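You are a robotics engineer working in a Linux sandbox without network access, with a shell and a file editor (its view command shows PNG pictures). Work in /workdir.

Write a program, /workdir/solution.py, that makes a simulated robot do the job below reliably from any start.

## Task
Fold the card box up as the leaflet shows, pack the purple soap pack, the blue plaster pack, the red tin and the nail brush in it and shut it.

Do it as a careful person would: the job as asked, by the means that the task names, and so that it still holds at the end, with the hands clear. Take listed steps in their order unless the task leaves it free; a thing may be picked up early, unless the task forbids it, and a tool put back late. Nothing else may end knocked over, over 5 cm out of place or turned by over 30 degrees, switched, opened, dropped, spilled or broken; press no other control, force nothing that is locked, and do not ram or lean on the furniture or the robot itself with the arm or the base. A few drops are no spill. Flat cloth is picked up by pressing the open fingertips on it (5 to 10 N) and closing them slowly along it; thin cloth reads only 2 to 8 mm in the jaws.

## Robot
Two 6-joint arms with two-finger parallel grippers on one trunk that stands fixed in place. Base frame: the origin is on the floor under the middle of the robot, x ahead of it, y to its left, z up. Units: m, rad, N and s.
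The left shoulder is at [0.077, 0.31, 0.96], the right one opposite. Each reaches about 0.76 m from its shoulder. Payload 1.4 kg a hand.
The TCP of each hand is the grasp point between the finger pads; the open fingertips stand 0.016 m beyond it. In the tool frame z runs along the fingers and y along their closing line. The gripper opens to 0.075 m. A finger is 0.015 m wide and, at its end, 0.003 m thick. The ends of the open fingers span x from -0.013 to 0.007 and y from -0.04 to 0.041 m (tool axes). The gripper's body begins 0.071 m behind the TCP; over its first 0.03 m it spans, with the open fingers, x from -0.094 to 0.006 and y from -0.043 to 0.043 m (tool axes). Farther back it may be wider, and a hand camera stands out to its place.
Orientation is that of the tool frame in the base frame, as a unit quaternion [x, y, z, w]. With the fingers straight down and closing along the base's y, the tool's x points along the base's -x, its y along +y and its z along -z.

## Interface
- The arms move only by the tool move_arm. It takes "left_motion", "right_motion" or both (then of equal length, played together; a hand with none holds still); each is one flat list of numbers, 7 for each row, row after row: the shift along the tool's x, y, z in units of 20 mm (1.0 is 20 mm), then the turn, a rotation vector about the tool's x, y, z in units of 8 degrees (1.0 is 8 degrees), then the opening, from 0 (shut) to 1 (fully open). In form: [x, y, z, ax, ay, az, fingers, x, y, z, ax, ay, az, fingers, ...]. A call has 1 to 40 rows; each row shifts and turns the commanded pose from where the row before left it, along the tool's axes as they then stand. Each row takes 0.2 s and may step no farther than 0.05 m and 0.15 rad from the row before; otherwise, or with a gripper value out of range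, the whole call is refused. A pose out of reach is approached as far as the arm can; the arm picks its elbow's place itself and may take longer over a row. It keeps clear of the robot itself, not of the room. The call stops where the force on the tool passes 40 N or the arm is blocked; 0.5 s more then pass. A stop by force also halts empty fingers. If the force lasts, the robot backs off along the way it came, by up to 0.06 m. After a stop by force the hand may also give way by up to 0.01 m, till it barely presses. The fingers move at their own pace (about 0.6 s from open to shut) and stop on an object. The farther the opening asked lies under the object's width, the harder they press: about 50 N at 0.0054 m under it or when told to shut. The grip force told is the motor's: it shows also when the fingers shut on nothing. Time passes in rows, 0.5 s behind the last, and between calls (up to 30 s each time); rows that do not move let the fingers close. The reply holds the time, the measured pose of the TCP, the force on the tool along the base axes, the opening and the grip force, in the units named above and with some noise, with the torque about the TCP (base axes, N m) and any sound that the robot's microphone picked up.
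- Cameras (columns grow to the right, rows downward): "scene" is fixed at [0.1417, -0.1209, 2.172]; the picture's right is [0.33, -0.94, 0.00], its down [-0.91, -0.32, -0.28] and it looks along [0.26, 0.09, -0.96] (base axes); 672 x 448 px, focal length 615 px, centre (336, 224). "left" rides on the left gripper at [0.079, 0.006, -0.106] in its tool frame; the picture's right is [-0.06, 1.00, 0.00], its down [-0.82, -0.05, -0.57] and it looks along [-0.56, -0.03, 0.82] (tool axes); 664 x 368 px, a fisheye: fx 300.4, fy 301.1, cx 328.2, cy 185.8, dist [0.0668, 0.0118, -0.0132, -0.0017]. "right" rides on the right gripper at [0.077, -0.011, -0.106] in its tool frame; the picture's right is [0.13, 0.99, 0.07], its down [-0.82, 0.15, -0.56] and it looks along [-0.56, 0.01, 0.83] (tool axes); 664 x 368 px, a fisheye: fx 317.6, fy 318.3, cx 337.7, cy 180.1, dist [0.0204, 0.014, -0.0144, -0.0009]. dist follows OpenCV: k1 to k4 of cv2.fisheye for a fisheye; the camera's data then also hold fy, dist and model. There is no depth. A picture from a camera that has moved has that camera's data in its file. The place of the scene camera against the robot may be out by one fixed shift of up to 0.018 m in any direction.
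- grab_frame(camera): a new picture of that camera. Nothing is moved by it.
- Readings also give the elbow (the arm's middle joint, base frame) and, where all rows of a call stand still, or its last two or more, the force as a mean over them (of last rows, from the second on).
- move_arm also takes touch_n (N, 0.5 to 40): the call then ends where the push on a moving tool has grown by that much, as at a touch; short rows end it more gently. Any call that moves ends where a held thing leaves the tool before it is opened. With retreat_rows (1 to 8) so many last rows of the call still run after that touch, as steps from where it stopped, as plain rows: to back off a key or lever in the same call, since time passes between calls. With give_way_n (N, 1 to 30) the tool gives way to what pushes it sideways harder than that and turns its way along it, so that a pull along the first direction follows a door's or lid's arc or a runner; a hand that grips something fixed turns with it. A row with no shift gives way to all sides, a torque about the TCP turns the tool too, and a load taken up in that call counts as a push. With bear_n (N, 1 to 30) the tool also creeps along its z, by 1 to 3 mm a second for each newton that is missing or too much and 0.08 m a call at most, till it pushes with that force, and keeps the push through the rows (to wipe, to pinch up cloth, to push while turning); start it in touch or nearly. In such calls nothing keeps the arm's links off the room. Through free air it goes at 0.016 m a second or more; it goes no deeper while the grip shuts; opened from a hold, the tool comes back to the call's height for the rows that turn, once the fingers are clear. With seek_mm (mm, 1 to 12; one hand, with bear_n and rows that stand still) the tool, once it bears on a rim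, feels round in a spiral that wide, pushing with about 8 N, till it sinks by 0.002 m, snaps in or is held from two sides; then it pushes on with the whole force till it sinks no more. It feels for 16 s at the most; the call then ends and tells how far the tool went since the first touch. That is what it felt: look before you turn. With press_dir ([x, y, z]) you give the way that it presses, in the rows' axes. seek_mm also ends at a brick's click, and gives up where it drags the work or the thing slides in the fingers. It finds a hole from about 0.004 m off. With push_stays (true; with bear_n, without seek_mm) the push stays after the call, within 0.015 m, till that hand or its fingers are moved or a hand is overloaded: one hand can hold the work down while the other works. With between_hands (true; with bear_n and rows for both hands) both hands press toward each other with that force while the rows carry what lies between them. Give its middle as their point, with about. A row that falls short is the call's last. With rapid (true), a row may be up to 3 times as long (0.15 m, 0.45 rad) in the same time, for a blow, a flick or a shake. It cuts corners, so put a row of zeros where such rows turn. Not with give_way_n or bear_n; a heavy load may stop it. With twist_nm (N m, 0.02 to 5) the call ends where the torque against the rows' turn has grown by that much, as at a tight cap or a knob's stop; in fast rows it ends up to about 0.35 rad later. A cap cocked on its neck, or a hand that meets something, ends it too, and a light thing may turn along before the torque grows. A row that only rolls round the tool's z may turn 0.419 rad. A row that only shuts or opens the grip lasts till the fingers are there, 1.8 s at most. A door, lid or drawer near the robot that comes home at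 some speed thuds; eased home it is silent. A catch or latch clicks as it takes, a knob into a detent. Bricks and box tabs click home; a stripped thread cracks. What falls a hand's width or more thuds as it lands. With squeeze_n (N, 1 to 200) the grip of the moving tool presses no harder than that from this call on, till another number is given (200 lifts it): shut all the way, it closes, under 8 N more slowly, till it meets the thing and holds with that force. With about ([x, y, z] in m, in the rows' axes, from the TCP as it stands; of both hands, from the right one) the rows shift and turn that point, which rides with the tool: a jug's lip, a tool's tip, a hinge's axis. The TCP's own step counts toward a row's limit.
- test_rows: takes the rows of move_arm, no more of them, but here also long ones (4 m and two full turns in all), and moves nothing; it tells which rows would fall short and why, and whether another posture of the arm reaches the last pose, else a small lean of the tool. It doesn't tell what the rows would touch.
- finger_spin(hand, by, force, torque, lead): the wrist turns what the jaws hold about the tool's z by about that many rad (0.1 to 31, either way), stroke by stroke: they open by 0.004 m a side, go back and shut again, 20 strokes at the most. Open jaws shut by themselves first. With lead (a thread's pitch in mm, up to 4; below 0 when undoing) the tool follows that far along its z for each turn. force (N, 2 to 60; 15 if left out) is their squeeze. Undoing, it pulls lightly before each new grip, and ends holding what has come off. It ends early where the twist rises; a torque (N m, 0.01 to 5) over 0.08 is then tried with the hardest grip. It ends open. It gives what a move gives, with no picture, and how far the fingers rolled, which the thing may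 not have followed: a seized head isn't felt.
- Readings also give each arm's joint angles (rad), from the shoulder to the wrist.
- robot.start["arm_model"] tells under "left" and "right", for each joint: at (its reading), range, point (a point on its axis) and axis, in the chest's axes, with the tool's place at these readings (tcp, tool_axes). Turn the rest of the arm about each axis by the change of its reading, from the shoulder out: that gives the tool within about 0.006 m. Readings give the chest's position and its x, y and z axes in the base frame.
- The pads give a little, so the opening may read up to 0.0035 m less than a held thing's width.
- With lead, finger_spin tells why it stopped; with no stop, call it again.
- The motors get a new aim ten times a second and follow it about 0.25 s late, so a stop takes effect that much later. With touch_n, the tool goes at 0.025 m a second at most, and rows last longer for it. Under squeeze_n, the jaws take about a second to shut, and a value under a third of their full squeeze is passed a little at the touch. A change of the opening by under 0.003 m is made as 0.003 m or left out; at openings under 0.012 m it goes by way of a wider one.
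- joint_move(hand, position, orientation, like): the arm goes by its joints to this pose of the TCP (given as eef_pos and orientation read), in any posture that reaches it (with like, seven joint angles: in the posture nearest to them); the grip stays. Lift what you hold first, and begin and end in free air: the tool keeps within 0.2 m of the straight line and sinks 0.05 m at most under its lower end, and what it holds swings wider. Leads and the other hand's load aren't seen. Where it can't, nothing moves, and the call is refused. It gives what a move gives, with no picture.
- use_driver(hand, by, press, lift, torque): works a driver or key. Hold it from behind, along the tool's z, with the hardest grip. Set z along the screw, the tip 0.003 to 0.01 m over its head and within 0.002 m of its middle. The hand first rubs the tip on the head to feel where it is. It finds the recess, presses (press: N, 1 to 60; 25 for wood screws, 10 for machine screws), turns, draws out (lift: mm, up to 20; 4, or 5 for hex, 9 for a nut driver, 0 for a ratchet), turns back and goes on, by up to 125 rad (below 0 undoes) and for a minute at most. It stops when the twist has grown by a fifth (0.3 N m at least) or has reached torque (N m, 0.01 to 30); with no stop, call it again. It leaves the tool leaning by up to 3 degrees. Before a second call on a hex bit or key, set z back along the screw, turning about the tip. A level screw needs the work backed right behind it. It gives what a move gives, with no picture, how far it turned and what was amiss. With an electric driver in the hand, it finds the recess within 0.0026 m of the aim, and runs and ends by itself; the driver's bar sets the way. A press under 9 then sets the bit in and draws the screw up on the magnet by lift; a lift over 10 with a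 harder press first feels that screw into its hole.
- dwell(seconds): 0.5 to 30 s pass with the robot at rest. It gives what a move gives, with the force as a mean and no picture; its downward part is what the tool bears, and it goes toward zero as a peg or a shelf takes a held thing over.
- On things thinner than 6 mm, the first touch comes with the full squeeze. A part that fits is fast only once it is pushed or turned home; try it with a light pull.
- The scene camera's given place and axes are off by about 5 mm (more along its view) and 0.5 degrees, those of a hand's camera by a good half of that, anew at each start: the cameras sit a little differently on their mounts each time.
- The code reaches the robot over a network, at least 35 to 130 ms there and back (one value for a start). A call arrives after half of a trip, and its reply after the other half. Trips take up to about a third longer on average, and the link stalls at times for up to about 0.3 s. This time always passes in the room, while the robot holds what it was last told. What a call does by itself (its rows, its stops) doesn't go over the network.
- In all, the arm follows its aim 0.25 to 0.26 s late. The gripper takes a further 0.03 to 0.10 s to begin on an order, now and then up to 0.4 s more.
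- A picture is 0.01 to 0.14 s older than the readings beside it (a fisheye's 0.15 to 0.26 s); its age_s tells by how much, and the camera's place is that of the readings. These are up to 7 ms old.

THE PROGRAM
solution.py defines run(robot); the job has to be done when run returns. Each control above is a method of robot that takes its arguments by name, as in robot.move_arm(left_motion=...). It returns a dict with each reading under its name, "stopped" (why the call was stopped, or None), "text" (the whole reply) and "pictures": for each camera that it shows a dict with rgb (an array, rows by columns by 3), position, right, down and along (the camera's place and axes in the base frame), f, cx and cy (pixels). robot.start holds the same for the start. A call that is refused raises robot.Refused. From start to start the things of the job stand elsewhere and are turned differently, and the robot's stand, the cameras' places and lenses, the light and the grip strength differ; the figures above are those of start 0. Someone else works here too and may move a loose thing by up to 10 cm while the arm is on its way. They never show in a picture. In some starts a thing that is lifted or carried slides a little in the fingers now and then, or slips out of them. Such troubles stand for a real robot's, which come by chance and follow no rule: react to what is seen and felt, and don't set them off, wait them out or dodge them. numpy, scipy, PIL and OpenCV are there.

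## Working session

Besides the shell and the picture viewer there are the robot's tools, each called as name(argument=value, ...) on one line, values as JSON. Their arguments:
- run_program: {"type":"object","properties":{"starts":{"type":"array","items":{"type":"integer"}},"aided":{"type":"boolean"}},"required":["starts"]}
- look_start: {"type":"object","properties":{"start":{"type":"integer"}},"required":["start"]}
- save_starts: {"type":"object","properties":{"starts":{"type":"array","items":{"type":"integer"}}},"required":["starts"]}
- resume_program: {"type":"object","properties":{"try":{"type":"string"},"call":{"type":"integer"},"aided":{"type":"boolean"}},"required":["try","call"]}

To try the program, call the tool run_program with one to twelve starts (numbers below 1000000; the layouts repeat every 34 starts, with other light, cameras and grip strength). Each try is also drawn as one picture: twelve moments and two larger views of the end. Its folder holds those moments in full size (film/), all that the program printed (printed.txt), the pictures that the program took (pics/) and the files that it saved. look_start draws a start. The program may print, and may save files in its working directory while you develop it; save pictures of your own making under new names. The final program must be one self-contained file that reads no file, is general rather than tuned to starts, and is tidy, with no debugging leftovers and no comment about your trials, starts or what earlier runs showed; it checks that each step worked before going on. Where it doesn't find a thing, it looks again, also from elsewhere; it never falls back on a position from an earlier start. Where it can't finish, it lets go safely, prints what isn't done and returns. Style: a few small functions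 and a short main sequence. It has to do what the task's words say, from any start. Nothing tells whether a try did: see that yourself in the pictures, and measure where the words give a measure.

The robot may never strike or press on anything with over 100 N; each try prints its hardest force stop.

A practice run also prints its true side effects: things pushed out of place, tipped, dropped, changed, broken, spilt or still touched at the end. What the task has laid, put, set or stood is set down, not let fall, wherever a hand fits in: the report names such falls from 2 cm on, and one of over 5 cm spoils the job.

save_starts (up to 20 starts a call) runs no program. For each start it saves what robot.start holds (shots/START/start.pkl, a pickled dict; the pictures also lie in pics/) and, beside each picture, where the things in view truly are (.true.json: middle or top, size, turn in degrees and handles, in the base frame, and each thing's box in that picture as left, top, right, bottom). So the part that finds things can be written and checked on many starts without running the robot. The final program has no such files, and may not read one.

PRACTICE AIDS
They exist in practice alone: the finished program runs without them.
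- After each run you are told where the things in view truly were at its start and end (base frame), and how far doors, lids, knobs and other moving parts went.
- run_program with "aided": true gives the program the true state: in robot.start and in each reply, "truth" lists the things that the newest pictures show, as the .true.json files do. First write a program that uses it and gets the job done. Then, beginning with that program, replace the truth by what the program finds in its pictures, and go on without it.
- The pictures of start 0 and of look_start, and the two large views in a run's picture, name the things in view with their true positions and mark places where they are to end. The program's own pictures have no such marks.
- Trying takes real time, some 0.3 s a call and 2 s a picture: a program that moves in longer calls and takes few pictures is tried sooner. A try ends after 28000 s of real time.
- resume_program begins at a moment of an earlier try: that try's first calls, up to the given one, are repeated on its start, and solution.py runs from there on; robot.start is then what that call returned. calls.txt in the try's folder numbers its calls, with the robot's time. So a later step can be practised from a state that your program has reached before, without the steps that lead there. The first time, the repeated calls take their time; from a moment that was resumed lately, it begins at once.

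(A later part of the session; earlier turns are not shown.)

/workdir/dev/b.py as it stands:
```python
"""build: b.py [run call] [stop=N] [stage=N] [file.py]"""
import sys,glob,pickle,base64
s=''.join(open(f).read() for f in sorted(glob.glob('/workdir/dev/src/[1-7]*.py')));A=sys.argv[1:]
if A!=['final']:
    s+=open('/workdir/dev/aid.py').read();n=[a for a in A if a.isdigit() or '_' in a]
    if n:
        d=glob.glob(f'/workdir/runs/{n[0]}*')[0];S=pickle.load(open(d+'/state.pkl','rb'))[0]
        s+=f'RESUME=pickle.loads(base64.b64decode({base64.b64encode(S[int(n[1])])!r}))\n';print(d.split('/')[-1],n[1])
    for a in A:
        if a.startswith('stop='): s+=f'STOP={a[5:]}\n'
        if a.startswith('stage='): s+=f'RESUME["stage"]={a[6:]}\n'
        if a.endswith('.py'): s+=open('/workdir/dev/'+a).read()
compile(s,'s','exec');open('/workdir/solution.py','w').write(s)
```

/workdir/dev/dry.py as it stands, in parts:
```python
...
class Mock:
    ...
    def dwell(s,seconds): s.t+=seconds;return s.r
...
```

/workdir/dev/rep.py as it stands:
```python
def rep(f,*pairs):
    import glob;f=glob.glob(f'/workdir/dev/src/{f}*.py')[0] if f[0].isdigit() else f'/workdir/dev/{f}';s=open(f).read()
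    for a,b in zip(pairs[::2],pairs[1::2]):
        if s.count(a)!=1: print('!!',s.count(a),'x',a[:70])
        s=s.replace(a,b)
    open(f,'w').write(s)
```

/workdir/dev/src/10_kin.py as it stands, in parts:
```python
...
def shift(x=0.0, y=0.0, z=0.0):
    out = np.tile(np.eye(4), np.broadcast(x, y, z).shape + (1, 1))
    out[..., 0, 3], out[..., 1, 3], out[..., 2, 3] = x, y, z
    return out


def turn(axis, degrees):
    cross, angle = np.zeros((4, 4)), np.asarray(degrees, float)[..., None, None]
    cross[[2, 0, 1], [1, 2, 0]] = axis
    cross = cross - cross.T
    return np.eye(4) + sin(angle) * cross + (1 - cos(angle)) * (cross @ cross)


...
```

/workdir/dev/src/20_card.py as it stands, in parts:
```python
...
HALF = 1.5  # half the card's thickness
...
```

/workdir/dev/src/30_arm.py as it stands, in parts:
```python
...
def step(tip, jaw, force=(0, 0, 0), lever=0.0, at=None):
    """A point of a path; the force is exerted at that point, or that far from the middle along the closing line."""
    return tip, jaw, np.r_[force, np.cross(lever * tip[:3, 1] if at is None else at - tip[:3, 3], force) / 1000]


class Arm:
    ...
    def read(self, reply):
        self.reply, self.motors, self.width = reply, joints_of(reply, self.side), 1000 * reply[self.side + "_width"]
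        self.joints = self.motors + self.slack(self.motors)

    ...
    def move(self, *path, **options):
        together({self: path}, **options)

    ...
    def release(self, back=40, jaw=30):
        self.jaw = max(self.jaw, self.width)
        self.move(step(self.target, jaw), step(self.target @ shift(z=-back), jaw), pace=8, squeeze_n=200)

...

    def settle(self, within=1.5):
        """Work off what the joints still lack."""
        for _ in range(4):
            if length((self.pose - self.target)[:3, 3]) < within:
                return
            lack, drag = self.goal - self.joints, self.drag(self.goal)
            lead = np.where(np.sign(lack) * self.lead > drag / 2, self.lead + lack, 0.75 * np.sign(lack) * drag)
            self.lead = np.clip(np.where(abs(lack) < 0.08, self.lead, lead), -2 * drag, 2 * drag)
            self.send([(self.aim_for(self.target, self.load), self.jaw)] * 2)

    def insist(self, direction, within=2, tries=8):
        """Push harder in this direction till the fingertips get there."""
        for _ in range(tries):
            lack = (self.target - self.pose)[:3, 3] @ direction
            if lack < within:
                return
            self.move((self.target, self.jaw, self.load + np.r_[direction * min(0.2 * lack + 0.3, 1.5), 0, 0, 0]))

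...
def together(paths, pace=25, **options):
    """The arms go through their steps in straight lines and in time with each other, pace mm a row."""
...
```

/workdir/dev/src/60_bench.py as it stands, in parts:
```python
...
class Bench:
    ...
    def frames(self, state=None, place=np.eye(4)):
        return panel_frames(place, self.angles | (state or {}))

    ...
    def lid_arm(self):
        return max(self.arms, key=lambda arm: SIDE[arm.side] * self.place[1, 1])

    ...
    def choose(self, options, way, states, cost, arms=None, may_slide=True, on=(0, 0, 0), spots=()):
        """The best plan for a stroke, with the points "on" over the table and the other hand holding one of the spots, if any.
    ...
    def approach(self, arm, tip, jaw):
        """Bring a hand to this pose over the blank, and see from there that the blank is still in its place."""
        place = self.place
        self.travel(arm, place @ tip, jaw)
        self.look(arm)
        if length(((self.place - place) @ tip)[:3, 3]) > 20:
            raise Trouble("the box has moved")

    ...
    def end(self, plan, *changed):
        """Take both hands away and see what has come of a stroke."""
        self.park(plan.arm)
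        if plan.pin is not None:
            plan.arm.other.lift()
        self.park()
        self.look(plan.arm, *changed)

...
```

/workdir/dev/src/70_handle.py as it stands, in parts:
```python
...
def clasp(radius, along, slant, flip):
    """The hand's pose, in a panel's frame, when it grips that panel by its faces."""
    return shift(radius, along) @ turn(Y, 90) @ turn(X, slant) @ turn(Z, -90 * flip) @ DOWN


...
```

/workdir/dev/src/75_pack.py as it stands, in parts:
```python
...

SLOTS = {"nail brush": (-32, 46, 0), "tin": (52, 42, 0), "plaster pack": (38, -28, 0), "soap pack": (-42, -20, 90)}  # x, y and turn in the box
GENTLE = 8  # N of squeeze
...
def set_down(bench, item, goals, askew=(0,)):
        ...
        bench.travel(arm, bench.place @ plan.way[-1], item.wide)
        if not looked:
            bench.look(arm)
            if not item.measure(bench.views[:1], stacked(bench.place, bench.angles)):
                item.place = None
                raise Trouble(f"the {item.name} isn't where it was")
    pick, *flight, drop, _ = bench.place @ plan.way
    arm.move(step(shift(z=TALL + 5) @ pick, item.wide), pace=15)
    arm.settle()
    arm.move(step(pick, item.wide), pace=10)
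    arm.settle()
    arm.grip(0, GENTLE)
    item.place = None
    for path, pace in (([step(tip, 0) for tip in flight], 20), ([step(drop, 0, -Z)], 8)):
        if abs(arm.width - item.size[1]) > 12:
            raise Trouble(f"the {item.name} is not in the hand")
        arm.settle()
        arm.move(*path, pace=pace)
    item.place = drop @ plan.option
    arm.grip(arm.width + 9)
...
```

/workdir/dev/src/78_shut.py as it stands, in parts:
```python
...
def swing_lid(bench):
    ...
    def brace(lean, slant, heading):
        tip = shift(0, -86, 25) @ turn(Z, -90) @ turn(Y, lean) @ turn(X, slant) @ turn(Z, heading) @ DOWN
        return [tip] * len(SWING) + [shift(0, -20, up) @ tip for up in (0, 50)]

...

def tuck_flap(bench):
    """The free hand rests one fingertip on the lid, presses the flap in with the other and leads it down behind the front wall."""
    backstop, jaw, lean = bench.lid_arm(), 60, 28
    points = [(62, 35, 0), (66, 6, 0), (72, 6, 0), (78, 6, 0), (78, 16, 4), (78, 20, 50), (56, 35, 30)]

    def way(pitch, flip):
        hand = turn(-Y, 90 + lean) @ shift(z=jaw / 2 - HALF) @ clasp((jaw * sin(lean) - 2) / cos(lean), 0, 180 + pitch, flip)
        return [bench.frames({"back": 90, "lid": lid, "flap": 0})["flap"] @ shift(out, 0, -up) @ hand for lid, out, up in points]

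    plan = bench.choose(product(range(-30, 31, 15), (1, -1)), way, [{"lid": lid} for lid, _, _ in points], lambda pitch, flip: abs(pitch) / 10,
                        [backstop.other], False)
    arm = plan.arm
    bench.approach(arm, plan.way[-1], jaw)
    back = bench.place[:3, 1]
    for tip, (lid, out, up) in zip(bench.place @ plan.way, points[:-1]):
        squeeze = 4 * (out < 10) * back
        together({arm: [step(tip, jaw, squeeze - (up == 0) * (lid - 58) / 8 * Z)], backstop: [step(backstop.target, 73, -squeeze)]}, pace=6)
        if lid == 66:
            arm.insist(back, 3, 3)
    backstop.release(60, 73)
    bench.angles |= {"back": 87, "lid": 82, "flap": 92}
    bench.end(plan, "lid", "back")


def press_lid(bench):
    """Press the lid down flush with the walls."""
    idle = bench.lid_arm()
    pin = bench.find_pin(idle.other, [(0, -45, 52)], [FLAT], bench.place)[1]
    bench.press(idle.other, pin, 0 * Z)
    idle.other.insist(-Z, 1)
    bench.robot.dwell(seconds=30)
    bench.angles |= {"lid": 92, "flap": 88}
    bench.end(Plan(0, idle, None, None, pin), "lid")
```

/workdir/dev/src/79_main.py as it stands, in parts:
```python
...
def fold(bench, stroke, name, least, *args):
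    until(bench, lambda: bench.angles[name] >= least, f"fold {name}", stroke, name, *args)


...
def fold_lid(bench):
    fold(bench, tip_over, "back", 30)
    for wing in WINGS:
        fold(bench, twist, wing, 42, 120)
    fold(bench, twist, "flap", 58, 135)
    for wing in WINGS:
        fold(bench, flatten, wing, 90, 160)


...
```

```bash
cd /workdir/dev; cat src/72_fold.py
```

```text
# ---------------------------------------------------------------- folding

PIN = 3  # how far from the crease the inner finger pins a panel


def on_face(radius, angle):
    return radius * cos(angle) - HALF * sin(angle), radius * sin(angle) + HALF * cos(angle)


def crack(bench, name):
    """Pin a panel by its crease with one finger, clamp its edge with the other and rock it, so that it stays up a little more."""

    def way(along, flip, tilt):
        pose = astride(name, along, 0, flip)
        return [pose(DEPTH[name] + 14, -HALF, -48, -8), pose(3, 6, 42, tilt), pose(0, 70, 50, 0)]

    plan = bench.choose(product((-40, 0, 40), (1, -1), (46, 54, 62)), way, [{name: 0}] * 2, lambda along, flip, tilt: abs(along) / 80 - tilt / 2,
                        on=carry(CREASE[name], 70 * X))
    arm, (along, flip, most), rest = plan.arm, plan.option, bench.angles[name]
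    pose, span = astride(name, along, 0, flip), (DEPTH[name] - PIN) * cos(rest)

    def at(tilt, jaw, force):
        lever = -flip * span * (0.5 if tilt > -1 else 0.25)
        return step(bench.place @ pose(*on_face(PIN, rest + tilt + 3), span, tilt), jaw, -force * Z, lever)

    bench.begin(plan, 50)
    meet_edge(bench, arm, name, pose, flip, DEPTH[name] * cos(rest + 8) / cos(8), span + 2 + rest / 2, -8)
    arm.move(at(-3, span + 2, 20 - rest / 3), pace=2)
    arm.grip(0, 9)
    arm.move(*(at(tilt, 0, 20 - tilt / 8) for tilt in np.linspace(0, most, 5)), pace=3)
    if arm.width < span - 12:
        raise Trouble("the fingers lost the card's edge")
    bench.robot.dwell(seconds=15)
    bench.angles[name] = springs_to(rest + most + 3) + 5
    arm.move(at(bench.angles[name] - rest, 0, 11), pace=6)
    arm.release(50, span + 12)
    bench.end(plan, name)


def bend(bench, name):
    """Take a wall by its faces and bend it over in the jaws."""
    foot = CREASE[name][:3, 3]
    grasp = Grasp(bench, [name], 20, (-40, 0, 40), lambda most: [{name: angle} for angle in np.linspace(86, most, 4)], (140, 128, 116), on=foot)
    grasp.lead(grasp.states, 3, foot)
    bench.robot.dwell(seconds=10)
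    grasp.lead(grasp.states[::-1], 1, foot)
    bench.angles[name] = springs_to(grasp.most)
    grasp.drop(name)


def tipped(name, angle):
    """The blank rolled up about this crease, with the crease's panel flat on the table."""
    return {name: angle, "tipped": rolled(name, angle)}


def tip_over(bench, name):
    """Take the blank by a side and roll it up over a panel that stays flat on the table. The other side has to be pinned for that."""
    walls, at = [side for side in SIDES if side != name], carry(CREASE[name], 45 * X if name in SIDES else 58 * X)
    spots = carry(CREASE[name], [(20, along, HALF) for along in (0, 30, -30, 55, -55)]).tolist() if name in SIDES else ()

    def course(most):
        return [tipped(name, angle) | {side: wall for side in walls if spots} for angle, wall in np.linspace((0, 112), (most, 55), 6)]

    grasp = Grasp(bench, walls, 34, (-45, -20, 0, 20, 45), course, (105, 95, 85) if spots else (90, 80), on=at, spots=spots)
    grasp.lead(grasp.states[1:], 1 if spots else 3, at)
    bench.robot.dwell(seconds=20)
    bent = [name, ("wing", name[1])] if spots else [name]
    bench.angles |= dict.fromkeys(bent, springs_to(grasp.most) + 4)
    grasp.lead(grasp.states[:2:-1], 1)
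    if spots:
        grasp.unpin(grasp.states[3])
    grasp.lead(grasp.states[2::-1], 1)
    grasp.drop(*bent, *walls)


def ray(angle):
    return np.array([cos(angle), 0, sin(angle)])


def spots_near(point, ys=(-160, -110, -40, 0, 40, 110, 170, 210, 250)):
    return sorted(product((-50, 0, 50), ys), key=lambda spot: length(spot - point[:2]))


def flatten(bench, name, most):
    """Plough a standing wall over and press it down, so that it springs back to upright."""
    depth, rest, crease = DEPTH[name], bench.angles[name], CREASE[name]
    course = np.linspace(rest, most, 9)

    def stroke(along, heading, steepest, slant):
        """Poses and forces in the crease's frame; the side of the fingers that meets the wall overhangs by slope."""
        flank = atan(max(0.95 * cos(heading), 0) + 0.2 * abs(sin(heading)), 1)
        for angle in course:
            slope = min(steepest, angle - 25)
            tip = depth * ray(angle) - 17 * ray(max(angle, 90 + slope)) + 5 * ray(angle - 90) + along * Y
            aslant = max(0, 105 + slope - angle)
            force = ray(angle + 90 + aslant) * strain(name, angle, rest) / ((depth - 17 * (aslant < 10)) * cos(min(aslant, 70)))
            yield shift(*tip) @ turn(Y, flank - slope) @ turn(X, slant) @ turn(Z, 180 + heading) @ DOWN, force

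    def way(*option):
        tips = [crease @ tip for tip, _ in stroke(*option)][::2]
        return tips + [shift(*(12 + 0.3 * max(75 - rest, 0)) * crease[:3, 0] + up * Z) @ tips[0] for up in (0, 45)]

    states = [{"tilt": name in WINGS, name: angle} for angle in course[::2]]
    options = product((0, 15 * name[1]) if name in WINGS else (-25, 25), range(-120, 121, 20), (25, 40), (-25, 0, 25))
    spots = spots_near(carry(crease, -110 * X), (170, 210, 240) if name in WINGS else (-40, 0, 40, 110, -110))
    plan = bench.choose(options, way, states, lambda _, heading, slope, slant: abs(heading) / 30 - slope / 15 + abs(slant) / 12,
                        on=carry(crease, -5 * X), spots=spots)
    bench.begin(plan, 0, partial(bench.press, force=1.5 * crease[:3, 0] - 12 * Z))
    arm, at = plan.arm, bench.place @ crease
    path = [step(at @ tip, 0, at[:3, :3] @ force) for tip, force in stroke(*plan.option)]
    arm.move(step(bench.place @ plan.way[-2], 0))
    arm.move(*path, pace=7)
    if most > 120:
        arm.insist(at[:3, :3] @ ray(most + 76))
    bench.robot.dwell(seconds=25)
    back = [tip for (tip, _, _), angle in zip(path, course) if angle > 65][::-1]
    arm.move(*(step(tip, 0) for tip in back), step(shift(*10 * at[:3, 0] + 50 * Z) @ back[-1], 0), pace=12)
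    bench.angles[name] = max(82, springs_to(most) + 5)
    bench.angles |= {ear: -12 for ear in EARS if PARENT[ear] == name and most > 140}
    bench.end(plan, name)


BLADE = np.array([(x, y * t, -h) for h, t, xs in ((0, 2, (6, -5)), (20, 5.5, (6, -24))) for x in xs for y in (1, -1)])


def fold_ear(bench, name, most):
    """Sweep an ear round with the shut fingers, while the other hand holds its wall."""
    _, s, end = name
    rest, wall = bench.angles[name], PARENT[name]
    course = np.linspace(rest, most, 9)
    ears = [bench.frames({name: angle, wall: 86})[name] for angle in course]

    def stroke(heading, follow, toward, lean):
        for angle, ear in zip(course, ears):
            normal = ear[:3, 2]
            style = turn((-sin(toward), cos(toward), 0), lean) @ turn(Z, 90 * end + heading + follow * s * end * (angle - 90)) @ DOWN
            blade = carry(style, BLADE)
            tip = carry(ear, (40, -s * end * 38, -HALF)) - blade.mean(0) - normal * ((blade - blade.mean(0)) @ normal).max()
            yield shift(*tip) @ style, normal * (angle - max(rest, springs_to(angle))) / 45

    def way(*option):
        tips = [tip for tip, _ in stroke(*option)][::2]
        return tips + [shift(*-14 * ears[0][:3, 2] * (1, 1, 0) + up * Z) @ tips[0] for up in (0, 45)]

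    leans = [(0, 0), *product(range(0, 360, 45), (15, 30))]
    options = [(heading, follow, *lean) for heading, follow, lean in product(range(-90, 91, 30), (0, 0.6), leans)]
    grips = [[clasp(30, -s * end * along, slant, flip) for slant in sorted(range(-60, 61, 10), key=abs) for flip in (1, -1) if slant * flip < 50]
             for along in (25, 40, 55)]
    holds = [[bench.frames({wall: 86})[wall] @ grip for grip in row if clears_ears(grip)] for row in grips]
    plan = bench.choose(options, way, [{name: angle} for angle in course[::2]],
                        lambda heading, follow, _, lean: abs(heading) / 15 - 3 * follow + lean / 8,
                        [bench.lid_arm() if end > 0 else bench.lid_arm().other], spots=holds)
    bench.begin(plan, 0, bench.clamp)
    path = [step(bench.place @ tip, 0, bench.place[:3, :3] @ force) for tip, force in stroke(*plan.option)]
    plan.arm.move(step(bench.place @ plan.way[-2], 0))
    plan.arm.move(*path, pace=7)
    bench.robot.dwell(seconds=20)
    plan.arm.move(*(step(tip, 0) for tip, _, _ in path[:4:-1]), step(shift(z=50) @ path[4][0], 0), pace=12)
    bench.angles[name] = springs_to(most) + 5
    bench.end(plan, name, wall)


ROLL = ("front", "rim", "inner")


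def curl(bench, name):
    """Twist the inner wall, which stands out into the air, with the front wall nearly on the table."""
    rest, foot = bench.angles["front"], CREASE["front"][:3, 3]

    def course(most):
        stages = (rest, 0), (25, 45), (15, 85), (15, most), (20, springs_to(most)), (rest - 10, springs_to(most) + 5)
        return [{"front": low, name: angle} for low, angle in stages]

    grasp = Grasp(bench, ["inner"], 52, (-25, 0, 25), course, (108, 100), on=foot)
    grasp.lead(grasp.states[1:4], 1, foot)
    bench.robot.dwell(seconds=10)
    grasp.lead(grasp.states[4:])
    bench.angles |= grasp.states[-1]
    grasp.drop("front", name)


def roll_front(bench):
    """One finger raises the front wall and rolls it over the ears, then the jaws pinch the two layers together."""
    crease, (front, rim, inner) = CREASE["front"], (bench.angles[part] for part in ROLL)
    stages = [(front, rim, inner, -55, 0, 0), (70, rim, inner, -55, 0.7, 0.5), (86, rim, inner, -45, 0.8, 1.5), (82, 62, 45, -35, -0.5, 2.5),
              (80, 68, 57, None, -1, 4), (81, 72, 70, None, -1, 3), (84, 72, 83, None, 0, 0)]

    def stroke(slant, flip):
        pose = astride("front", 0, slant, flip)
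        for *angles, tilt, inward, down in stages:
            face = inverse(crease) @ bench.frames(dict(zip(ROLL, angles)))["inner"]
            tip, width = carry(face, (33, 0, -HALF)), 55
            if tilt is None:
                span = 22 * ray(angles[0]) + HALF * X - tip
                width, tilt = length(span), min(atan(span[2], span[0]), angles[0] - 90)
            yield pose(tip[0], tip[2], width, tilt), width, crease[:3, :3] @ (-inward, 0, -down)

    def way(*option):
        tips = [point[0] for point in stroke(*option)]
        return tips + [shift(*crease[:3, :3] @ (out, 0, up)) @ tips[0] for out, up in ((35, 0), (55, 50))]

    plan = bench.choose(product((-20, 0, 20), (1, -1)), way, [dict(zip(ROLL, stage)) for stage in stages], lambda slant, flip: abs(slant) / 5,
                        on=[(x, -82, 0) for x in (-60, 60)], spots=[(0, y) for y in (30, 45, 60)])
    bench.begin(plan, 50, partial(bench.press, force=-2 * Y - 12 * Z))
    arm, inward = plan.arm, bench.place[:3, 1]
    arm.move(step(bench.place @ plan.way[-2], 50))
    for k, (tip, width, force) in enumerate(stroke(*plan.option)):
        arm.move(step(bench.place @ tip, width * (width > 12), bench.place[:3, :3] @ force, -plan.option[1] * width / 2), pace=5, squeeze_n=30)
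        if arm.width < 1:
            raise Trouble("the fingers slid off the wall")
        if k > 2:
            arm.insist(inward, 3, 2)
            arm.insist(-inward, 3, 2)
    bench.angles |= LOCKED
    arm.move(step(arm.pose, 24, 2 * inward))
    arm.move(step(bench.place @ astride("front", 0, *plan.option)(-21, 7, 24, 0), 24, 2 * inward - 4 * Z), pace=5)
    arm.insist(-Z)
    arm.move(step(arm.pose, 24))
    clicks = bench.clicks()
    arm.move(step(bench.place @ astride("front", 0, *plan.option)(-8, 4, 10, 0), 0, -3 * Z), pace=3, squeeze_n=30)
    seat_tabs(bench, arm, clicks)
    arm.release(75, JAW)
    bench.end(plan, "inner", *SIDES, *EARS[2:])


def seat_tabs(bench, holder, clicks):
    """The other hand presses on the rolled wall, while this one holds its foot, till the tabs click into the bottom."""
    arm = holder.other
    arm.lift()
    spots = [(x, -77, 55) for x in (-50, 50, -65, 65, -80, 80)]
    bench.press(arm, bench.find_pin(arm, spots, [FLAT], bench.place, holder.balls(holder.joints))[1], -5 * Z)
    for force, jaw in ((9, 13), (13, 13), (17, 13), (21, 13), (21, 0), (21, 13), (26, 13), (26, 16)):
        if bench.clicks() == clicks:
            arm.move(step(arm.target, 2, -force * Z))
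            holder.grip(jaw, 30)
    bench.latched = bench.clicks() > clicks
    arm.lift()


def twist(bench, name, most):
    """Crease a panel of the raised lid by turning it in the jaws, while the other hand pins the bottom."""
    states = [{name: angle} for angle in (*np.linspace(50, most, 4), springs_to(most) + 5)]
    stand_level(bench)
    grasp = Grasp(bench, [name], 22, (0, 25 * name[1]) if name in WINGS else (-30, 0, 30), lambda _: states,
                  arms=[bench.lid_arm()], spots=[(0, 0), (0, -20), (0, -40)])
    grasp.lead(states)
    bench.angles |= states[-1]
    grasp.drop(name)
```

```bash
cd /workdir/dev; cp -r src old/src4; cat > /tmp/ed.py <<'E'
from rep import rep
s=open('src/78_shut.py').read()
a=s.index('def tuck_flap');b=s.index('def press_lid')
new='''def tuck_flap(bench):
    """The free hand rests one fingertip on the lid and leads the flap in behind the front wall with the other.
    Then it turns that finger away and presses the lid down flush."""
    backstop = bench.lid_arm()
    points = [(62, 35, 0, 28, 60), (66, 6, 0, 28, 60), (72, 6, 0, 28, 60), (78, 6, 0, 28, 60), (80, 6, 0, 22, 66), (80, 6, 0, 10, 74),
              (82, 6, 0, -8, 74), (90, 6, 0, -12, 74), (90, 6, 50, -12, 74), (56, 45, 30, 28, 60)]

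    def way(pitch, flip):
        return [bench.frames({"back": 90, "lid": lid, "flap": 0})["flap"] @ shift(out - 65.5, 0, -HALF - up) @ turn(-Y, 90 + lean)
                @ shift(z=-jaw / 2) @ clasp(0, 0, 180 + pitch, flip) for lid, out, up, lean, jaw in points]

    plan = bench.choose(product(range(-30, 31, 15), (1, -1)), way, [{"lid": point[0]} for point in points], lambda pitch, flip: abs(pitch) / 10,
                        [backstop.other], False)
    arm = plan.arm
    bench.approach(arm, plan.way[-1], 60)
    back = bench.place[:3, 1]
    for tip, (lid, out, _, lean, jaw) in zip(bench.place @ plan.way, points[:-2]):
        squeeze = (out < 10) * (4 if lean > 25 else 2) * back
        together({arm: [step(tip, jaw, squeeze - (lid - 58) / 8 * Z)], backstop: [step(backstop.target, 73, -squeeze)]}, pace=6)
        if lid == 66:
            arm.insist(back, 3, 3)
    arm.insist(-Z, 1)
    bench.robot.dwell(seconds=30)
    bench.angles |= {"back": 88, "lid": 92, "flap": 88}
    together({arm: [step(bench.place @ plan.way[-2], 74)], backstop: [step(backstop.target, 73)]}, pace=8)
    backstop.release(60, 73)
    bench.end(plan, "lid")


'''
open('src/78_shut.py','w').write(s[:a]+new+s[b:])
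rep('78','[shift(0, -20, up) @ tip for up in (0, 50)]','[shift(0, -out, up) @ tip for out, up in ((20, 0), (40, 125))]')
rep('79','fold(bench, twist, "flap", 58, 135)','fold(bench, twist, "flap", 48, 122)','wing, 90, 160','wing, 86, 155')
rep('75','''    arm.settle()
    arm.move(step(pick, item.wide), pace=10)
    arm.settle()
''','''    arm.move(step(pick, item.wide), pace=10)
''','''        arm.settle()
''','','"tin": (52, 42, 0), "plaster pack": (38, -28, 0), "soap pack": (-42, -20, 90)','"tin": (50, 42, 0), "plaster pack": (33, -28, 0), "soap pack": (-44, -25, 90)')
s=open('src/30_arm.py').read()
a=s.index('    def settle');b=s.index('    def insist')
open('src/30_arm.py','w').write(s[:a]+s[b:])
E
./py /tmp/ed.py; grep -n settle src/*; ./py b.py 082 785
```

```text
082_start84 785
```

```bash
cd /workdir/dev; cat src/40_sight.py src/45_items.py src/47_table.py src/65_survey.py
```

```text
# ---------------------------------------------------------------- pictures

GREEN, WARM, BRIGHT, RED = range(4)  # the layers of a view


def edge_marks(gap=8):
    """Points along all panels' outlines, with the panel's number and the direction that leads off it."""
    marks = []
    for number, outline in enumerate(OUTLINE.values()):
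        for a, b in zip(outline, np.roll(outline, 1, axis=0)):
            out, count = unit(np.cross(b - a, Z)), int(length(b - a) / gap)
            out *= np.sign(out @ (a - outline.mean(0)))
            marks += [(number, a + (b - a) * (k + 0.5) / count, out) for k in range(count)]
    return map(np.array, zip(*marks))


MARK_PANEL, MARK_POINT, MARK_OUT = edge_marks()
SLABS = np.array([(outline.min(0) - HALF * Z, outline.max(0) + HALF * Z) for outline in OUTLINE.values()])


def each(frames, points, weight=1):
    """Every point (weight 1) or direction (weight 0) carried by its own frame."""
    return np.einsum("nij,nj->ni", frames[:, :3, :3], points) + weight * frames[:, :3, 3]


def first_hit(eye, points, frames, margin=0):
    """How far the rays from the eye through these points go till they meet each panel."""
    back = inverse(frames)
    start, rays = carry(back, eye)[:, None], unit(points - eye) @ np.swapaxes(back[:, :3, :3], 1, 2) + 1e-9
    low, high = (SLABS[:, :1] - margin - start) / rays, (SLABS[:, 1:] + margin - start) / rays
    enter, leave = np.minimum(low, high).max(-1), np.maximum(low, high).min(-1)
    return np.where((enter < leave) & (enter > 0), enter, np.inf)


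class View:
    """A picture, as colour ratios that don't depend on the light, and the pose of its camera."""

    def __init__(self, picture):
        self.lens, self.pose = picture, np.eye(4)
        self.pose[:3] = np.c_[picture["right"], picture["down"], picture["along"], 1000 * np.array(picture["position"])]
        rgb = cv2.GaussianBlur(picture["rgb"].astype(np.float32), (0, 0), 0.7)
        r, g, b = np.moveaxis(np.log(rgb + 8), -1, 0)
        self.layers = np.dstack([2 * g - r - b, r - b, g, rgb[..., 0] - rgb[..., 1]])

    def pixels(self, points, pose=None):
        x, y, z = np.moveaxis(carry(inverse(self.pose if pose is None else pose), points), -1, 0)
        lens, scale = self.lens, 1 / np.maximum(z, 1)
        if "dist" in lens:
            off = np.hypot(x, y) + 1e-9
            angle = np.minimum(np.arctan2(off, z), 1.4)
            scale = angle * np.polyval([*lens["dist"][::-1], 1], angle**2) / off
        return np.stack([lens["cx"] + lens["f"] * scale * x, lens["cy"] + lens.get("fy", lens["f"]) * scale * y], axis=-1) - 0.5

    def at(self, pixels):
        """The layers at these pixels (a table of them); not a number outside the picture."""
        return cv2.remap(self.layers, pixels.astype(np.float32), None, cv2.INTER_LINEAR, borderValue=(np.nan,) * 4)

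    def edges(self, pose, frames):
        """The card's edges in sight: panel, point on it, point in the room, the way off the edge, and whether card lies behind."""
        frame, eye = frames[MARK_PANEL], pose[:3, 3]
        out, ray = each(frame, MARK_OUT, 0), each(frame, MARK_POINT) - eye
        across = unit(np.cross(np.cross(out, frame[:, :3, 2]), ray))
        across *= np.sign((across * out).sum(-1))[:, None]
        local = MARK_POINT + np.where((across * frame[:, :3, 2]).sum(-1) > 0, HALF, frame[:, 2, 2] - HALF)[:, None] * Z
        points = each(frame, local)
        hits = first_hit(eye, points + across * (1 + 2 * length(ray) / self.lens["f"])[:, None], frames)
        hits[MARK_PANEL, np.arange(len(points))] = np.inf
        behind, inner = frames[hits.argmin(0)], np.isfinite(hits.min(0))
        apart = abs(((points - behind[:, :3, 3]) * behind[:, :3, 2]).sum(-1)) > 8
        seen = ~inner | apart & (hits.min(0) > length(ray))
        return MARK_PANEL[seen], local[seen], points[seen], across[seen], inner[seen]

    def match(self, pose, frames, reach):
        """Seek each edge within reach (mm). Gives how well they agree, and a function that tells the misses (pixels) of another state."""
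        panel, local, points, across, inner = self.edges(pose, frames)
        middle = self.pixels(points, pose)
        normal = self.pixels(points + across, pose) - middle
        pitch, normal = np.maximum(length(normal) * reach / 10, 0.8), unit(normal)
        line = self.at(middle[:, None] + (pitch[:, None] * np.arange(-13, 14))[..., None] * normal[:, None])
        change = np.nan_to_num(line[:, 6:] - line[:, :-6])
        to_table = np.minimum(change[..., GREEN] / 0.15, -change[..., WARM] / 0.25)
        on_card = (np.minimum(line[:, 6:], line[:, :-6])[..., RED] > 6) & (abs(change[..., WARM]) < 0.3)
        strength = np.where(inner[:, None], abs(change[..., BRIGHT]) / 0.2 * on_card, to_table)
        slope = np.nan_to_num(np.where(inner[:, None], np.diff(line[..., BRIGHT]), np.minimum(np.diff(line[..., RED]), 0))) ** 2
        spot = np.argmax(np.minimum(strength, 2) * (1 - np.linspace(-0.7, 0.7, 21) ** 2), axis=1)[:, None]
        near = spot + np.arange(6)
        weights = np.take_along_axis(slope, near, 1) + 1e-9
        offset = pitch * (np.average(near, 1, weights) - 12.5)
        trust = np.clip(2 * np.take_along_axis(strength, spot, 1)[:, 0] - 0.8, 0, 1)
        inside, outside = line[:, 7], line[:, 19]
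        amiss = np.maximum(inside[:, RED] < -5, np.where(inner, 0.3, 0.8) * (outside[:, RED] > 6) * (outside[:, WARM] > 0.5))
        agreement = (1 + amiss) * trust * np.exp(-(offset / (2.5 * pitch)) ** 2) - amiss
        use, weight = trust > 0, trust * np.where(inner, 0.4, 1)

        def misses(pose, frames):
            moved = self.pixels(each(frames[panel[use]], local[use]), pose) - middle[use]
            miss = (moved * normal[use]).sum(-1) - offset[use]
            return weight[use] * miss / np.hypot(1.5 * pitch[use], miss)

        misses.dev = dict(panel=panel, local=local, middle=middle, normal=normal, offset=offset, trust=trust, inner=inner, points=points)
        return agreement, misses


def stacked(place, angles):
    return np.array(list(panel_frames(place, angles).values()))


def agreement(views, place, angles, reach=4):
    frames = stacked(place, angles)
    return sum(view.match(view.pose, frames, reach)[0].sum() for view in views)


def adjust(views, model, spread, reaches):
    """The values (expected within spread) for which model(values), camera poses and panel frames, best fits the views; their covariance."""
    values = np.zeros(len(spread))
    for reach in reaches:
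        poses, frames = model(values * spread)
        matches = [view.match(pose, frames, reach)[1] for view, pose in zip(views, poses)]

        def misses(values):
            poses, frames = model(values * spread)
            return np.concatenate([2 * match(pose, frames) for match, pose in zip(matches, poses)] + [values])

        fit = least_squares(misses, values, max_nfev=5)
        values = fit.x
    return values * spread, inverse(fit.jac.T @ fit.jac) * np.outer(spread, spread)


def search(probes, place, spans, steps, contrast):
    """The place, within spans of x, y and turn from this one, where the probes (a view, points inside, points outside) show most contrast."""

    def score(places):
        pairs = [[view.at(view.pixels(carry(places, points))) for points in pair] for view, *pair in probes if len(pair[0])]
        return sum(np.clip(np.nan_to_num(contrast(a - b)), -0.3, 1).mean(-1) for a, b in pairs)

    spans, steps = np.array(spans, float), np.array(steps, float)
    for _ in range(3):
        dx, dy, yaw = np.array(list(product(*(np.arange(-span, span + 1e-3, gap) for span, gap in zip(spans, steps))))).T
        places = shift(dx, dy) @ place @ turn(Z, yaw)
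        scores = np.concatenate([score(part) for part in np.array_split(places, len(places) // 1000 + 1)])
        place, spans, steps = places[np.argmax(scores)], np.minimum(spans, 1.5 * steps), steps / 2
    return place


def seek_card(views, place, angles, spans, gap):
    """A rough search for the blank, folded by these angles."""
    probes = []
    for view in views:
        *_, points, across, inner = view.edges(inverse(place) @ view.pose, stacked(np.eye(4), angles))
        probes.append((view, *((points + way * gap * across)[~inner][::3] for way in (-0.7, 0.7))))
    return search(probes, place, spans, (gap, gap, 0.3 * gap), lambda d: np.minimum(-d[..., GREEN] / 0.15, d[..., WARM] / 0.25))


def align(view, place):
    """From one view of the flat blank near this place: how many edge points agree, the camera's pose against the blank, its covariance."""
    pose, flat = inverse(place) @ view.pose, stacked(np.eye(4), {})
    values, doubt = adjust([view], lambda v: ([pose @ nudge(v[:3], v[3:])], flat), np.repeat((20.0, 4), 3), (30, 16, 8, 4, 2))
    pose = pose @ nudge(values[:3], values[3:])
    return view.match(pose, flat, 2)[0].sum(), pose, doubt


def refine(views, place, angles, doubts):
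    """Fit the place and the angles in doubt to the views, of which all but the first may be a little off. Gives the agreement, too."""
    loose = [name for name in doubts if abs(angles[name]) > 2]

    def state(v):
        return shift(*v[:3]) @ place @ turn(Z, v[3]), angles | {name: angles[name] + more for name, more in zip(loose, v[4:])}

    def model(v):
        return [view.pose @ nudge(*off) for view, off in zip(views, v[4 + len(loose):].reshape(-1, 2, 3))], stacked(*state(v))

    slips = [(0.3, 0.15)] + [(1.5, 0.15)] * (len(views) - 1)
    values, _ = adjust(views, model, np.r_[8, 8, 1, 3, [doubts[name] for name in loose], np.repeat(slips, 3)], (12, 6, 3))
    poses, frames = model(values)
    return sum(view.match(pose, frames, 3)[0].sum() for view, pose in zip(views, poses)), *state(values)


def guesses(name):
    """States to try when this crease is in doubt."""
    if name == "lid":
        return [{"back": back, "lid": lid} for back, lid in product(range(20, 91, 7), range(0, 92, 7))]
    if name == "inner":
        return [{"front": front, "rim": 50, "inner": inner} for front, inner in product(range(30, 87, 7), range(0, 71, 7))]
    return [{name: angle} for angle in range(0, 117, 4)]


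def track(views, place, angles, changed, fixed):
    """The blank's place and angles, from where they are expected or, if it fits better, from wherever the blank has got to."""
    doubts, fits = {name: 4 if name in changed else 1.5 for name in HINGE if name not in fixed}, []
    for state in [angles] + [angles | {"tilt": 1 - angles["tilt"]}] * (15 < angles["back"] < 60):
        for start in (place, seek_card(views, place, state, (132, 132, 54), 12)):
            if fits and length(stacked(start, state)[:, :3, 3] - stacked(*fits[-1][1:])[:, :3, 3]).max() < 10:
                break
            fit = refine(views, start, state, doubts)
            for name in filter(doubts.get, changed):
                _, at, now = fit
                best = max([{}, *guesses(name)], key=lambda guess: agreement(views, at, now | guess) - 5 * bool(guess))
                if best:
                    fit = max(fit, refine(views, at, now | best, doubts), key=lambda other: other[0] + 6 * (other is fit))
            fits.append(fit)
    return max(fits, key=lambda fit: fit[0] + 10 * (fit is fits[0]))[1:]


# ---------------------------------------------------------------- the things to pack

TALL = 22
KINDS = {  # usual length and width, and a test of how much greener, warmer and brighter than the table a spot is
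    "soap pack": ((73, 47), lambda green, warm, bright: (green < -0.72) & (warm > -0.55) & (warm < 0.1 - 0.35 * green) & (bright < 0)),
    "plaster pack": ((74, 47), lambda green, warm, bright: (warm < -0.6) & (green > 0.8 * warm)),
    "tin": ((51, 51), lambda green, warm, bright: (green < -0.75) & (warm > 0.1 - 0.45 * green)),
    "nail brush": ((82, 32), lambda green, warm, bright: (warm - green > 0.3) & (warm > 0.02) & (green > -0.7) & (bright + warm > -0.1)),
}
COMPASS = np.array([cos(np.arange(360)), sin(np.arange(360))])


def ground(middle, across, pitch):
    """A level mesh of points."""
    x, y = np.meshgrid(*(np.arange(-half, half + 1, pitch) for half in across), indexing="ij")
    return np.dstack([x, y, 0 * x]) + middle


def tints(view, points):
    """How much greener, warmer and brighter than the table these points look."""
    spots = view.at(view.pixels(ground((500, 0, points[0, 0, 2]), (250, 450), 10))).reshape(-1, 4)
    spots = spots[spots[:, BRIGHT] > 4]
    usual = np.median(spots[spots[:, RED] <= 0.6 * np.percentile(spots[:, RED], 3)], axis=0) if len(spots) else np.nan
    return np.moveaxis(view.at(view.pixels(points)) - usual, -1, 0)[:3]


class Item:
    """A thing to pack: its place (the middle of its foot, x along it) and its size."""

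    def __init__(self, name):
        self.name, self.place, self.packed = name, None, False
        self.size, self.test = np.array(KINDS[name][0]), KINDS[name][1]

    def seek(self, views, points, free):
        """Find it among the free ones of these points, which are at half its height: as a spot of its colour amid the table's."""
        own, table = np.zeros((2, *free.shape))
        for view in views:
            green, warm, bright = tints(view, points)
            own += cv2.morphologyEx(np.uint8(self.test(green, warm, bright)), cv2.MORPH_CLOSE, np.ones((5, 5)))
            table += np.hypot(green, warm) < 0.16
        share = (own - table) * free / (own + table + 1)
        score = gaussian_filter(share, 3.5) - 0.5 * gaussian_filter(share, 10)
        score *= gaussian_filter(1.0 * (table > own), 12) > 0.3
        self.place = shift(*points.reshape(-1, 3)[np.argmax(score)] - TALL / 2 * Z)
        return score.max() > 0.15

    def measure(self, views, frames):
        """Take its outline from the nearest view that shows it whole. The card's frames tell what isn't the brush."""
        points = ground(self.place[:3, 3], (75, 75), 1)
        for view in sorted(views, key=lambda view: length(view.pose[:3, 3] - self.place[:3, 3]) / view.lens["f"]):
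            eye, mask = view.pose[:3, 3], self.test(*tints(view, points))
            mask[mask] = np.isinf(first_hit(eye, points[mask], frames, 2)).all(0)
            mask = cv2.morphologyEx(cv2.morphologyEx(np.uint8(mask), cv2.MORPH_CLOSE, np.ones((5, 5))), cv2.MORPH_OPEN, np.ones((4, 4)))
            labels = cv2.connectedComponents(mask)[1]
            counts = np.bincount(labels[50:100, 50:100].ravel())[1:]
            if not counts.any():
                continue
            support = ((points[labels == 1 + np.argmax(counts)] - eye)[:, :2] @ COMPASS).max(0)
            low = 12 if self.name == "tin" else 0  # only its lid is red
            support = 2 + np.minimum(*(support * (1 - z / (eye[2] - self.place[2, 3])) for z in (low, TALL - 1)))
            width = support + np.roll(support, 180)
            yaw = np.argmin(width + 1.2 * np.roll(width, -90))
            size = np.array([width[yaw], width[yaw - 90]])
            if (abs(size - KINDS[self.name][0]) < (12, 9)).all():
                self.place, self.size = shift(*eye[:2] + COMPASS @ support / 180, self.place[2, 3]) @ turn(Z, yaw), size
                return True
        return False

    @property
    def wide(self):
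        """How far the jaws open to go over it."""
        return min(self.size[1] + 34, JAW)

    def top(self):
        return carry(self.place, [(*self.size * share, TALL) for share in product((-0.5, 0, 0.5), repeat=2)])

    def distance(self, points):
        local, corner = carry(inverse(self.place), points), np.r_[self.size, 2 * TALL] / 2
        return length(local - np.clip(local, -corner, corner))


# ---------------------------------------------------------------- the table

SHEET = turn(Y, -63)  # the leaflet's face from its foot: x up the page, y across it
PAGE = np.array([[0, -210, -60], [297, 210, 0]])
WIDTH = 1270  # of the table's top, short of its rims


class Table:
    """The table's front edge, its ends along that, and the leaflet that stands on it."""

    def __init__(self, views, height):
        def border(inset):
            up, across = np.linspace(inset, 297 - inset, 12), np.linspace(inset - 210, 210 - inset, 16)
            return carry(SHEET, [(x, y, 0) for x, y in [*product(up, across[[0, -1]]), *product(up[[0, -1]], across)]])

        self.leaflet = search([(view, border(7), border(-10)) for view in views], shift(700, 0, height), (220, 300, 48), (12, 12, 4),
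                              lambda d: np.minimum(-d[..., GREEN], 0.2 + d[..., BRIGHT]) / 0.2)
        line = np.linspace(-550 * Y, 450 * Y, 80)
        self.edge = search([(view, line + 8 * X, line - 16 * X) for view in views], shift(270, 0, height), (150, 0, 20), (10, 1, 2),
                           lambda d: np.minimum(d[..., GREEN], 0.2 + d[..., BRIGHT]) / 0.2)
        self.find_ends(views)

    def find_ends(self, views):
        """How far the table goes to the left and right: to where its green stops."""
        points = carry(self.edge, ground((200, 0, 0), (180, 900), 10))
        off = np.array([np.hypot(*tints(view, points)[:2]) for view in views])
        stops = []
        for outward in (off[..., 90:], off[..., 90::-1]):
            green = outward[..., :-2] < 0.16
            stops.append(gaussian_filter((green & (outward[..., 2:] > outward[..., :-2] + 0.07)).sum((0, 1)) / (green.sum((0, 1)) + 10), 1))
        left = max(range(400, 861, 10), key=lambda y: stops[0][y // 10] + stops[1][(WIDTH - y) // 10])
        self.ends = left, WIDTH - left

    def margin(self, points):
        """How far these points are within the table's rim."""
        x, y, _ = np.moveaxis(carry(inverse(self.edge), points), -1, 0)
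        return np.min([x, self.ends[0] - y, self.ends[1] + y], axis=0)

    def takes(self, card, places):
        """Whether the blank, with these points, can be slid through these places: well on the table, clear of leaflet and robot."""
        gaps = self.distance(carry(places, card)).min(-1)
        clear = gaps[-1] > 25 and gaps.min() > min(gaps[0] - 2, 15) and carry(places[-1], card)[:, 0].min() > PLATE[0] - 10
        return clear and self.margin(carry(places[-1], [0 * Y, 80 * Y])).min() > 45

    def distance(self, points):
        """How far these points are from the leaflet."""
        local = carry(inverse(self.leaflet @ SHEET), points)
        return length(local - np.clip(local, *PAGE))


# ---------------------------------------------------------------- getting to know the place

SURE = 60  # edge points of the flat blank that have to agree in a view


def find_flat(bench):
    """Find the flat blank and the table round it, from both hands drawn up and the scene camera."""
    for lean in (0, 15, 30):
        for arm in bench.arms:
            arm.move(*(step(tip, JAW) for tip in arm.tip(np.linspace(arm.goal, TUCKED - lean * np.eye(6)[3], 16))), pace=45)
        for arm in bench.arms:
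            arm.regain()
        bench.robot.dwell(seconds=0.5)
        views = [bench.snap(owner) for owner in (None, *bench.arms)]
        fits = [align(view, seek_card([view], bench.place, {}, (180, 280, 180), 20)) for view in views]
        best = np.argmax([fit[0] for fit in fits])
        if fits[best][0] > 1.5 * SURE:
            break
    else:
        raise Trouble("the blank isn't in sight")
    fits = [align(view, seek_card([view], level(views[best].pose @ inverse(fits[best][1])), {}, (60, 60, 12), 20)) for view in views]
    good = [(view, pose) for view, (count, pose, _) in zip(views, fits) if count > SURE]
    bench.place = level(np.mean([view.pose @ inverse(pose) for view, pose in good], axis=0))
    for view, pose in good:
        view.pose = bench.place @ pose
    bench.scene, bench.table = views[0].pose, Table([view for view, _ in good], bench.place[2, 3] - HALF)


def level(frame):
    return shift(*frame[:3, 3]) @ turn(Z, atan(frame[1, 0], frame[0, 0]))


def survey_postures(bench, arm, count):
    """Postures as unlike each other as can be, in all of which the hand's camera sees much of the blank."""
    spots = carry(bench.place, list(product((-120, 0, 120), range(-200, 341, 90), (80, 140, 200))))
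    tips = np.concatenate([arm.stance(spots, *s) for s in product((-15, 0, 20, 45), (-45, -20, 0, 20, 45), range(-100, 101, 40))])
    joints, margin = arm.solve(tips)
    joints = joints[margin > 6]
    joints = joints[arm.sees(joints, card_points(bench.frames(place=bench.place))[::3]) > 0.55]
    joints = joints[bench.room(arm, joints, bench.place, avoid=arm.other.balls(arm.other.joints)) > 40]
    chosen = [arm.joints]
    for _ in range(count):
        chosen.append(joints[np.argmax(length((joints[:, None] - chosen) * (1, 1, 1, 1, 1, 0.6)).min(1))])
    route = [chosen.pop(0)]
    while chosen:
        route.append(chosen.pop(np.argmin(length(chosen - route[-1]))))
    return route


def calibrate(bench, arm):
    """Learn the arm's errors from how the flat blank looks in many postures."""
    shots, errors, spread = [], np.zeros(18), np.repeat((3, 3, 20, 1, 4, 0.3), 3)

    def misses(errors):
        arm.correct(errors * spread)
        gaps = [(weight, inverse(bench.place @ pose) @ arm.camera(view)) for view, pose, weight in shots]
        return np.concatenate([weight @ np.r_[gap[:3, 3], turn_of(gap)] for weight, gap in gaps] + [errors])

    for joints in survey_postures(bench, arm, 12):
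        bench.travel(arm, arm.tip(joints), JAW)
        bench.robot.dwell(seconds=0.5)
        view = bench.snap(arm)
        starts = bench.place, seek_card([view], bench.place, {}, (60, 60, 12), 20)
        count, pose, doubt = max((align(view, start) for start in starts), key=lambda fit: fit[0])
        if count > SURE:
            shots.append((view, pose, np.linalg.cholesky(inverse(doubt + np.diag(np.repeat((0.5, 0.1), 3) ** 2))).T))
            errors = least_squares(misses, errors, loss="soft_l1", max_nfev=12).x
            arm.correct(errors * spread)
    bench.park(arm)
    return len(shots) > 8 and np.percentile(abs(misses(errors)), 90) < 4


def survey(bench):
    """Find the blank and calibrate both arms on it; start again if it is moved meanwhile."""
    for _ in range(3):
        find_flat(bench)
        with suppress(Trouble, bench.robot.Refused):
            bench.park()
            if all(calibrate(bench, arm) for arm in bench.arms) and all(agreement([bench.snap(arm)], bench.place, {}) > SURE for arm in bench.arms):
                return
        bench.withdraw()
    raise Trouble("the hands' cameras don't agree on the blank")


def find_items(bench, items):
    """Look for these items from above, from more places if that doesn't show them all."""
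    points = ground((500, 0, bench.table.edge[2, 3] + TALL / 2), (350, 750), 4)
    free = card_distance(points, bench.frames(place=bench.place)) > 10
    free &= (bench.table.distance(points) > 10) & (carry(inverse(bench.table.edge), points)[..., 0] > 0)
    views = [bench.snap(None)]
    for bearings, lean in (((-25, 15), 0), ((-10, 25), 25), ((-45, 0), 15)):
        for arm in bench.arms:
            for bearing in bearings:
                bench.travel(arm, arm.tip(TUCKED + (bearing * SIDE[arm.side], 0, 0, -lean, 0, 0)), JAW)
                bench.robot.dwell(seconds=0.5)
                views.append(bench.snap(arm))
            bench.park(arm)
        bench.table.find_ends(views)
        items = [item for item in items if not (item.seek(views, points, free) and item.measure(views, stacked(bench.place, bench.angles)))]
        if not items:
            return
    for item in items:
        item.place = None
    raise Trouble(f"the {items[0].name} isn't in sight")
```

resume_program(try="082_start84", call=785, aided=true)

```text
start 84: the program ran to its end; ended at 1741 s after 7 calls; force stops 0; side effects: none; picture: runs/083_start84/film.png
truly, at the start (base frame, m): card box middle [0.412, -0.129, 0.742], turned 1.0 degrees; purple soap pack middle [0.484, 0.269, 0.752], turned 66.0 degrees; card box inside top [0.412, -0.127, 0.744], turned 1.0 degrees; blue plaster pack middle [0.373, -0.433, 0.75], turned -16.0 degrees; red tin middle [0.596, 0.329, 0.75], turned -70.0 degrees; nail brush middle [0.553, -0.408, 0.752], turned 9.0 degrees; card box wall top middle [0.414, -0.265, 0.742], turned to -0.0 degrees (shut 90.0, open 0.0); card box inner wall middle [0.414, -0.294, 0.742], turned to -0.0 degrees (shut 90.0, open 0.0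); card box front wall middle [0.413, -0.236, 0.742], turned to -0.0 degrees (shut 90.0, open 0.0); card box left front ear middle [0.291, -0.238, 0.742], turned to -0.0 degrees (shut 90.0, open 0.0); card box left side middle [0.29, -0.131, 0.742], turned to 0.0 degrees (shut 90.0, open 0.0); card box right front ear middle [0.535, -0.235, 0.742], turned to -0.0 degrees (shut 90.0, open 0.0); card box right side middle [0.534, -0.128, 0.742], turned to 0.0 degrees (shut 90.0, open 0.0); card box back wall middle [0.411, -0.022, 0.742], turned to -0.0 degrees (shut 90.0, open 0.0); card box left back ear middle [0.289, -0.024, 0.742], turned to 0.0 degrees (shut 90.0, open 0.0); card box lid flap middle [0.408, 0.178, 0.742], turned to 0.0 degrees (shut 90.0, open 0.0)
truly, at the end (base frame, m): card box middle [0.452, -0.048, 0.742], turned -3.0 degrees; purple soap pack middle [0.402, -0.066, 0.755], turned -93.0 degrees; card box inside top [0.452, -0.046, 0.744], turned -3.0 degrees; blue plaster pack middle [0.486, -0.079, 0.753], turned -3.0 degrees; red tin middle [0.501, -0.009, 0.753], turned -119.0 degrees; nail brush middle [0.428, 0.0, 0.755], turned -2.0 degrees; card box wall top middle [0.447, -0.126, 0.794], turned to 80.7 degrees (shut 90.0, open 0.0); card box front wall middle [0.447, -0.129, 0.768], turned to 89.5 degrees (shut 90.0, open 0.0); card box inner wall middle [0.448, -0.122, 0.77], turned to 98.4 degrees (shut 90.0, open 0.0); card box right side middle [0.548, -0.053, 0.768], turned to 88.7 degrees (shut 90.0, open 0.0); card box left side middle [0.356, -0.043, 0.768], turned to 91.2 degrees (shut 90.0, open 0.0); card box right back ear middle [0.524, 0.025, 0.769], turned to 94.1 degrees (shut 90.0, open 0.0); card box left back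 ear middle [0.388, 0.034, 0.767], turned to 90.0 degrees (shut 90.0, open 0.0); card box back wall middle [0.457, 0.056, 0.756], turned to 31.3 degrees (shut 90.0, open 0.0); card box lid flap middle [0.465, 0.207, 0.868], turned to 65.3 degrees (shut 90.0, open 0.0); card box right lid wing middle [0.548, 0.132, 0.826], turned to 103.5 degrees (shut 90.0, open 0.0)
truly, parts that move: card box wall top turns from 90 (shut) to 0 (open) degrees: -0 at the start, -0 to 80.7 on the way, 80.7 at the end; card box inner wall turns from 90 (shut) to 0 (open) degrees: -0 at the start, -0 to 98.4 on the way, 98.4 at the end; card box front wall turns from 90 (shut) to 0 (open) degrees: -0 at the start, -0 to 89.5 on the way, 89.5 at the end; card box left front ear turns from 90 (shut) to 0 (open) degrees: -0 at the start, -0 to -0 on the way, -0 at the end; card box left side turns from 90 (shut) to 0 (open) degrees: 0 at the start, 0 to 91.2 on the way, 91.2 at the end; card box right front ear turns from 90 (shut) to 0 (open) degrees: -0 at the start, -0 to -0 on the way, -0 at the end; card box right side turns from 90 (shut) to 0 (open) degrees: 0 at the start, 0 to 88.7 on the way, 88.7 at the end; card box back wall turns from 90 (shut) to 0 (open) degrees: -0 at the start, -0 to 31.3 on the way, 31.3 at the end
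```

```bash
cd /workdir/dev; cat p.sh; W=170 ./p.sh - .
```

```text
#!/bin/bash
# p.sh [run-prefix|-] [grep pattern]
if [ -z "$1" -o "$1" = - ]; then n=$(ls -dt /workdir/runs/*/ | head -1); n=$(basename $n); n=${n:0:3}; else n=$1; fi
for d in /workdir/runs/$n*; do echo "== $(basename $d)"; tr -s ' ' < $d/printed.txt | grep -E "${2:-.}" | cut -c1-${W:-230}; done
== 083_start84
RESUMED #786 box=452,-48/-3 fr=90 ri=81 in=98 ba=31 fl=65 s+=89 w+=104 e++=94 e+-=90 s-=91 w-=104 e-+=90 e--=90 174.76997423296896
STAGE 25 shut t1737 #787 box=452,-48/-3 fr=90 ri=81 in=98 ba=31 fl=65 s+=89 w+=104 e++=94 e+-=90 s-=91 w-=104 e-+=90 e--=90
 chose swing_lid l 70 -20 1 sc14 0s
 chose swing_lid r 35 0 60 sc14 0s
 travel #788 soap=402,-66,755/-93 plas=486,-79,753/-3 tin=501,-9,753/-119 nail=428,0,755/-2 |r -1,-129,148 e-1,-3,-2 F1,1,0 w0.0
CRASH [('swing_lid', 1590), ('begin', 940), ('approach', 907), ('look', 782), ('track', 600)] TypeError("can't multiply sequence by non-int of type 'numpy.bool'")
END t1741 #792 box=452,-48/-3 fr=90 ri=81 in=98 ba=31 fl=65 s+=89 w+=104 e++=94 e+-=90 s-=91 w-=104 e-+=90 e--=90
 
```

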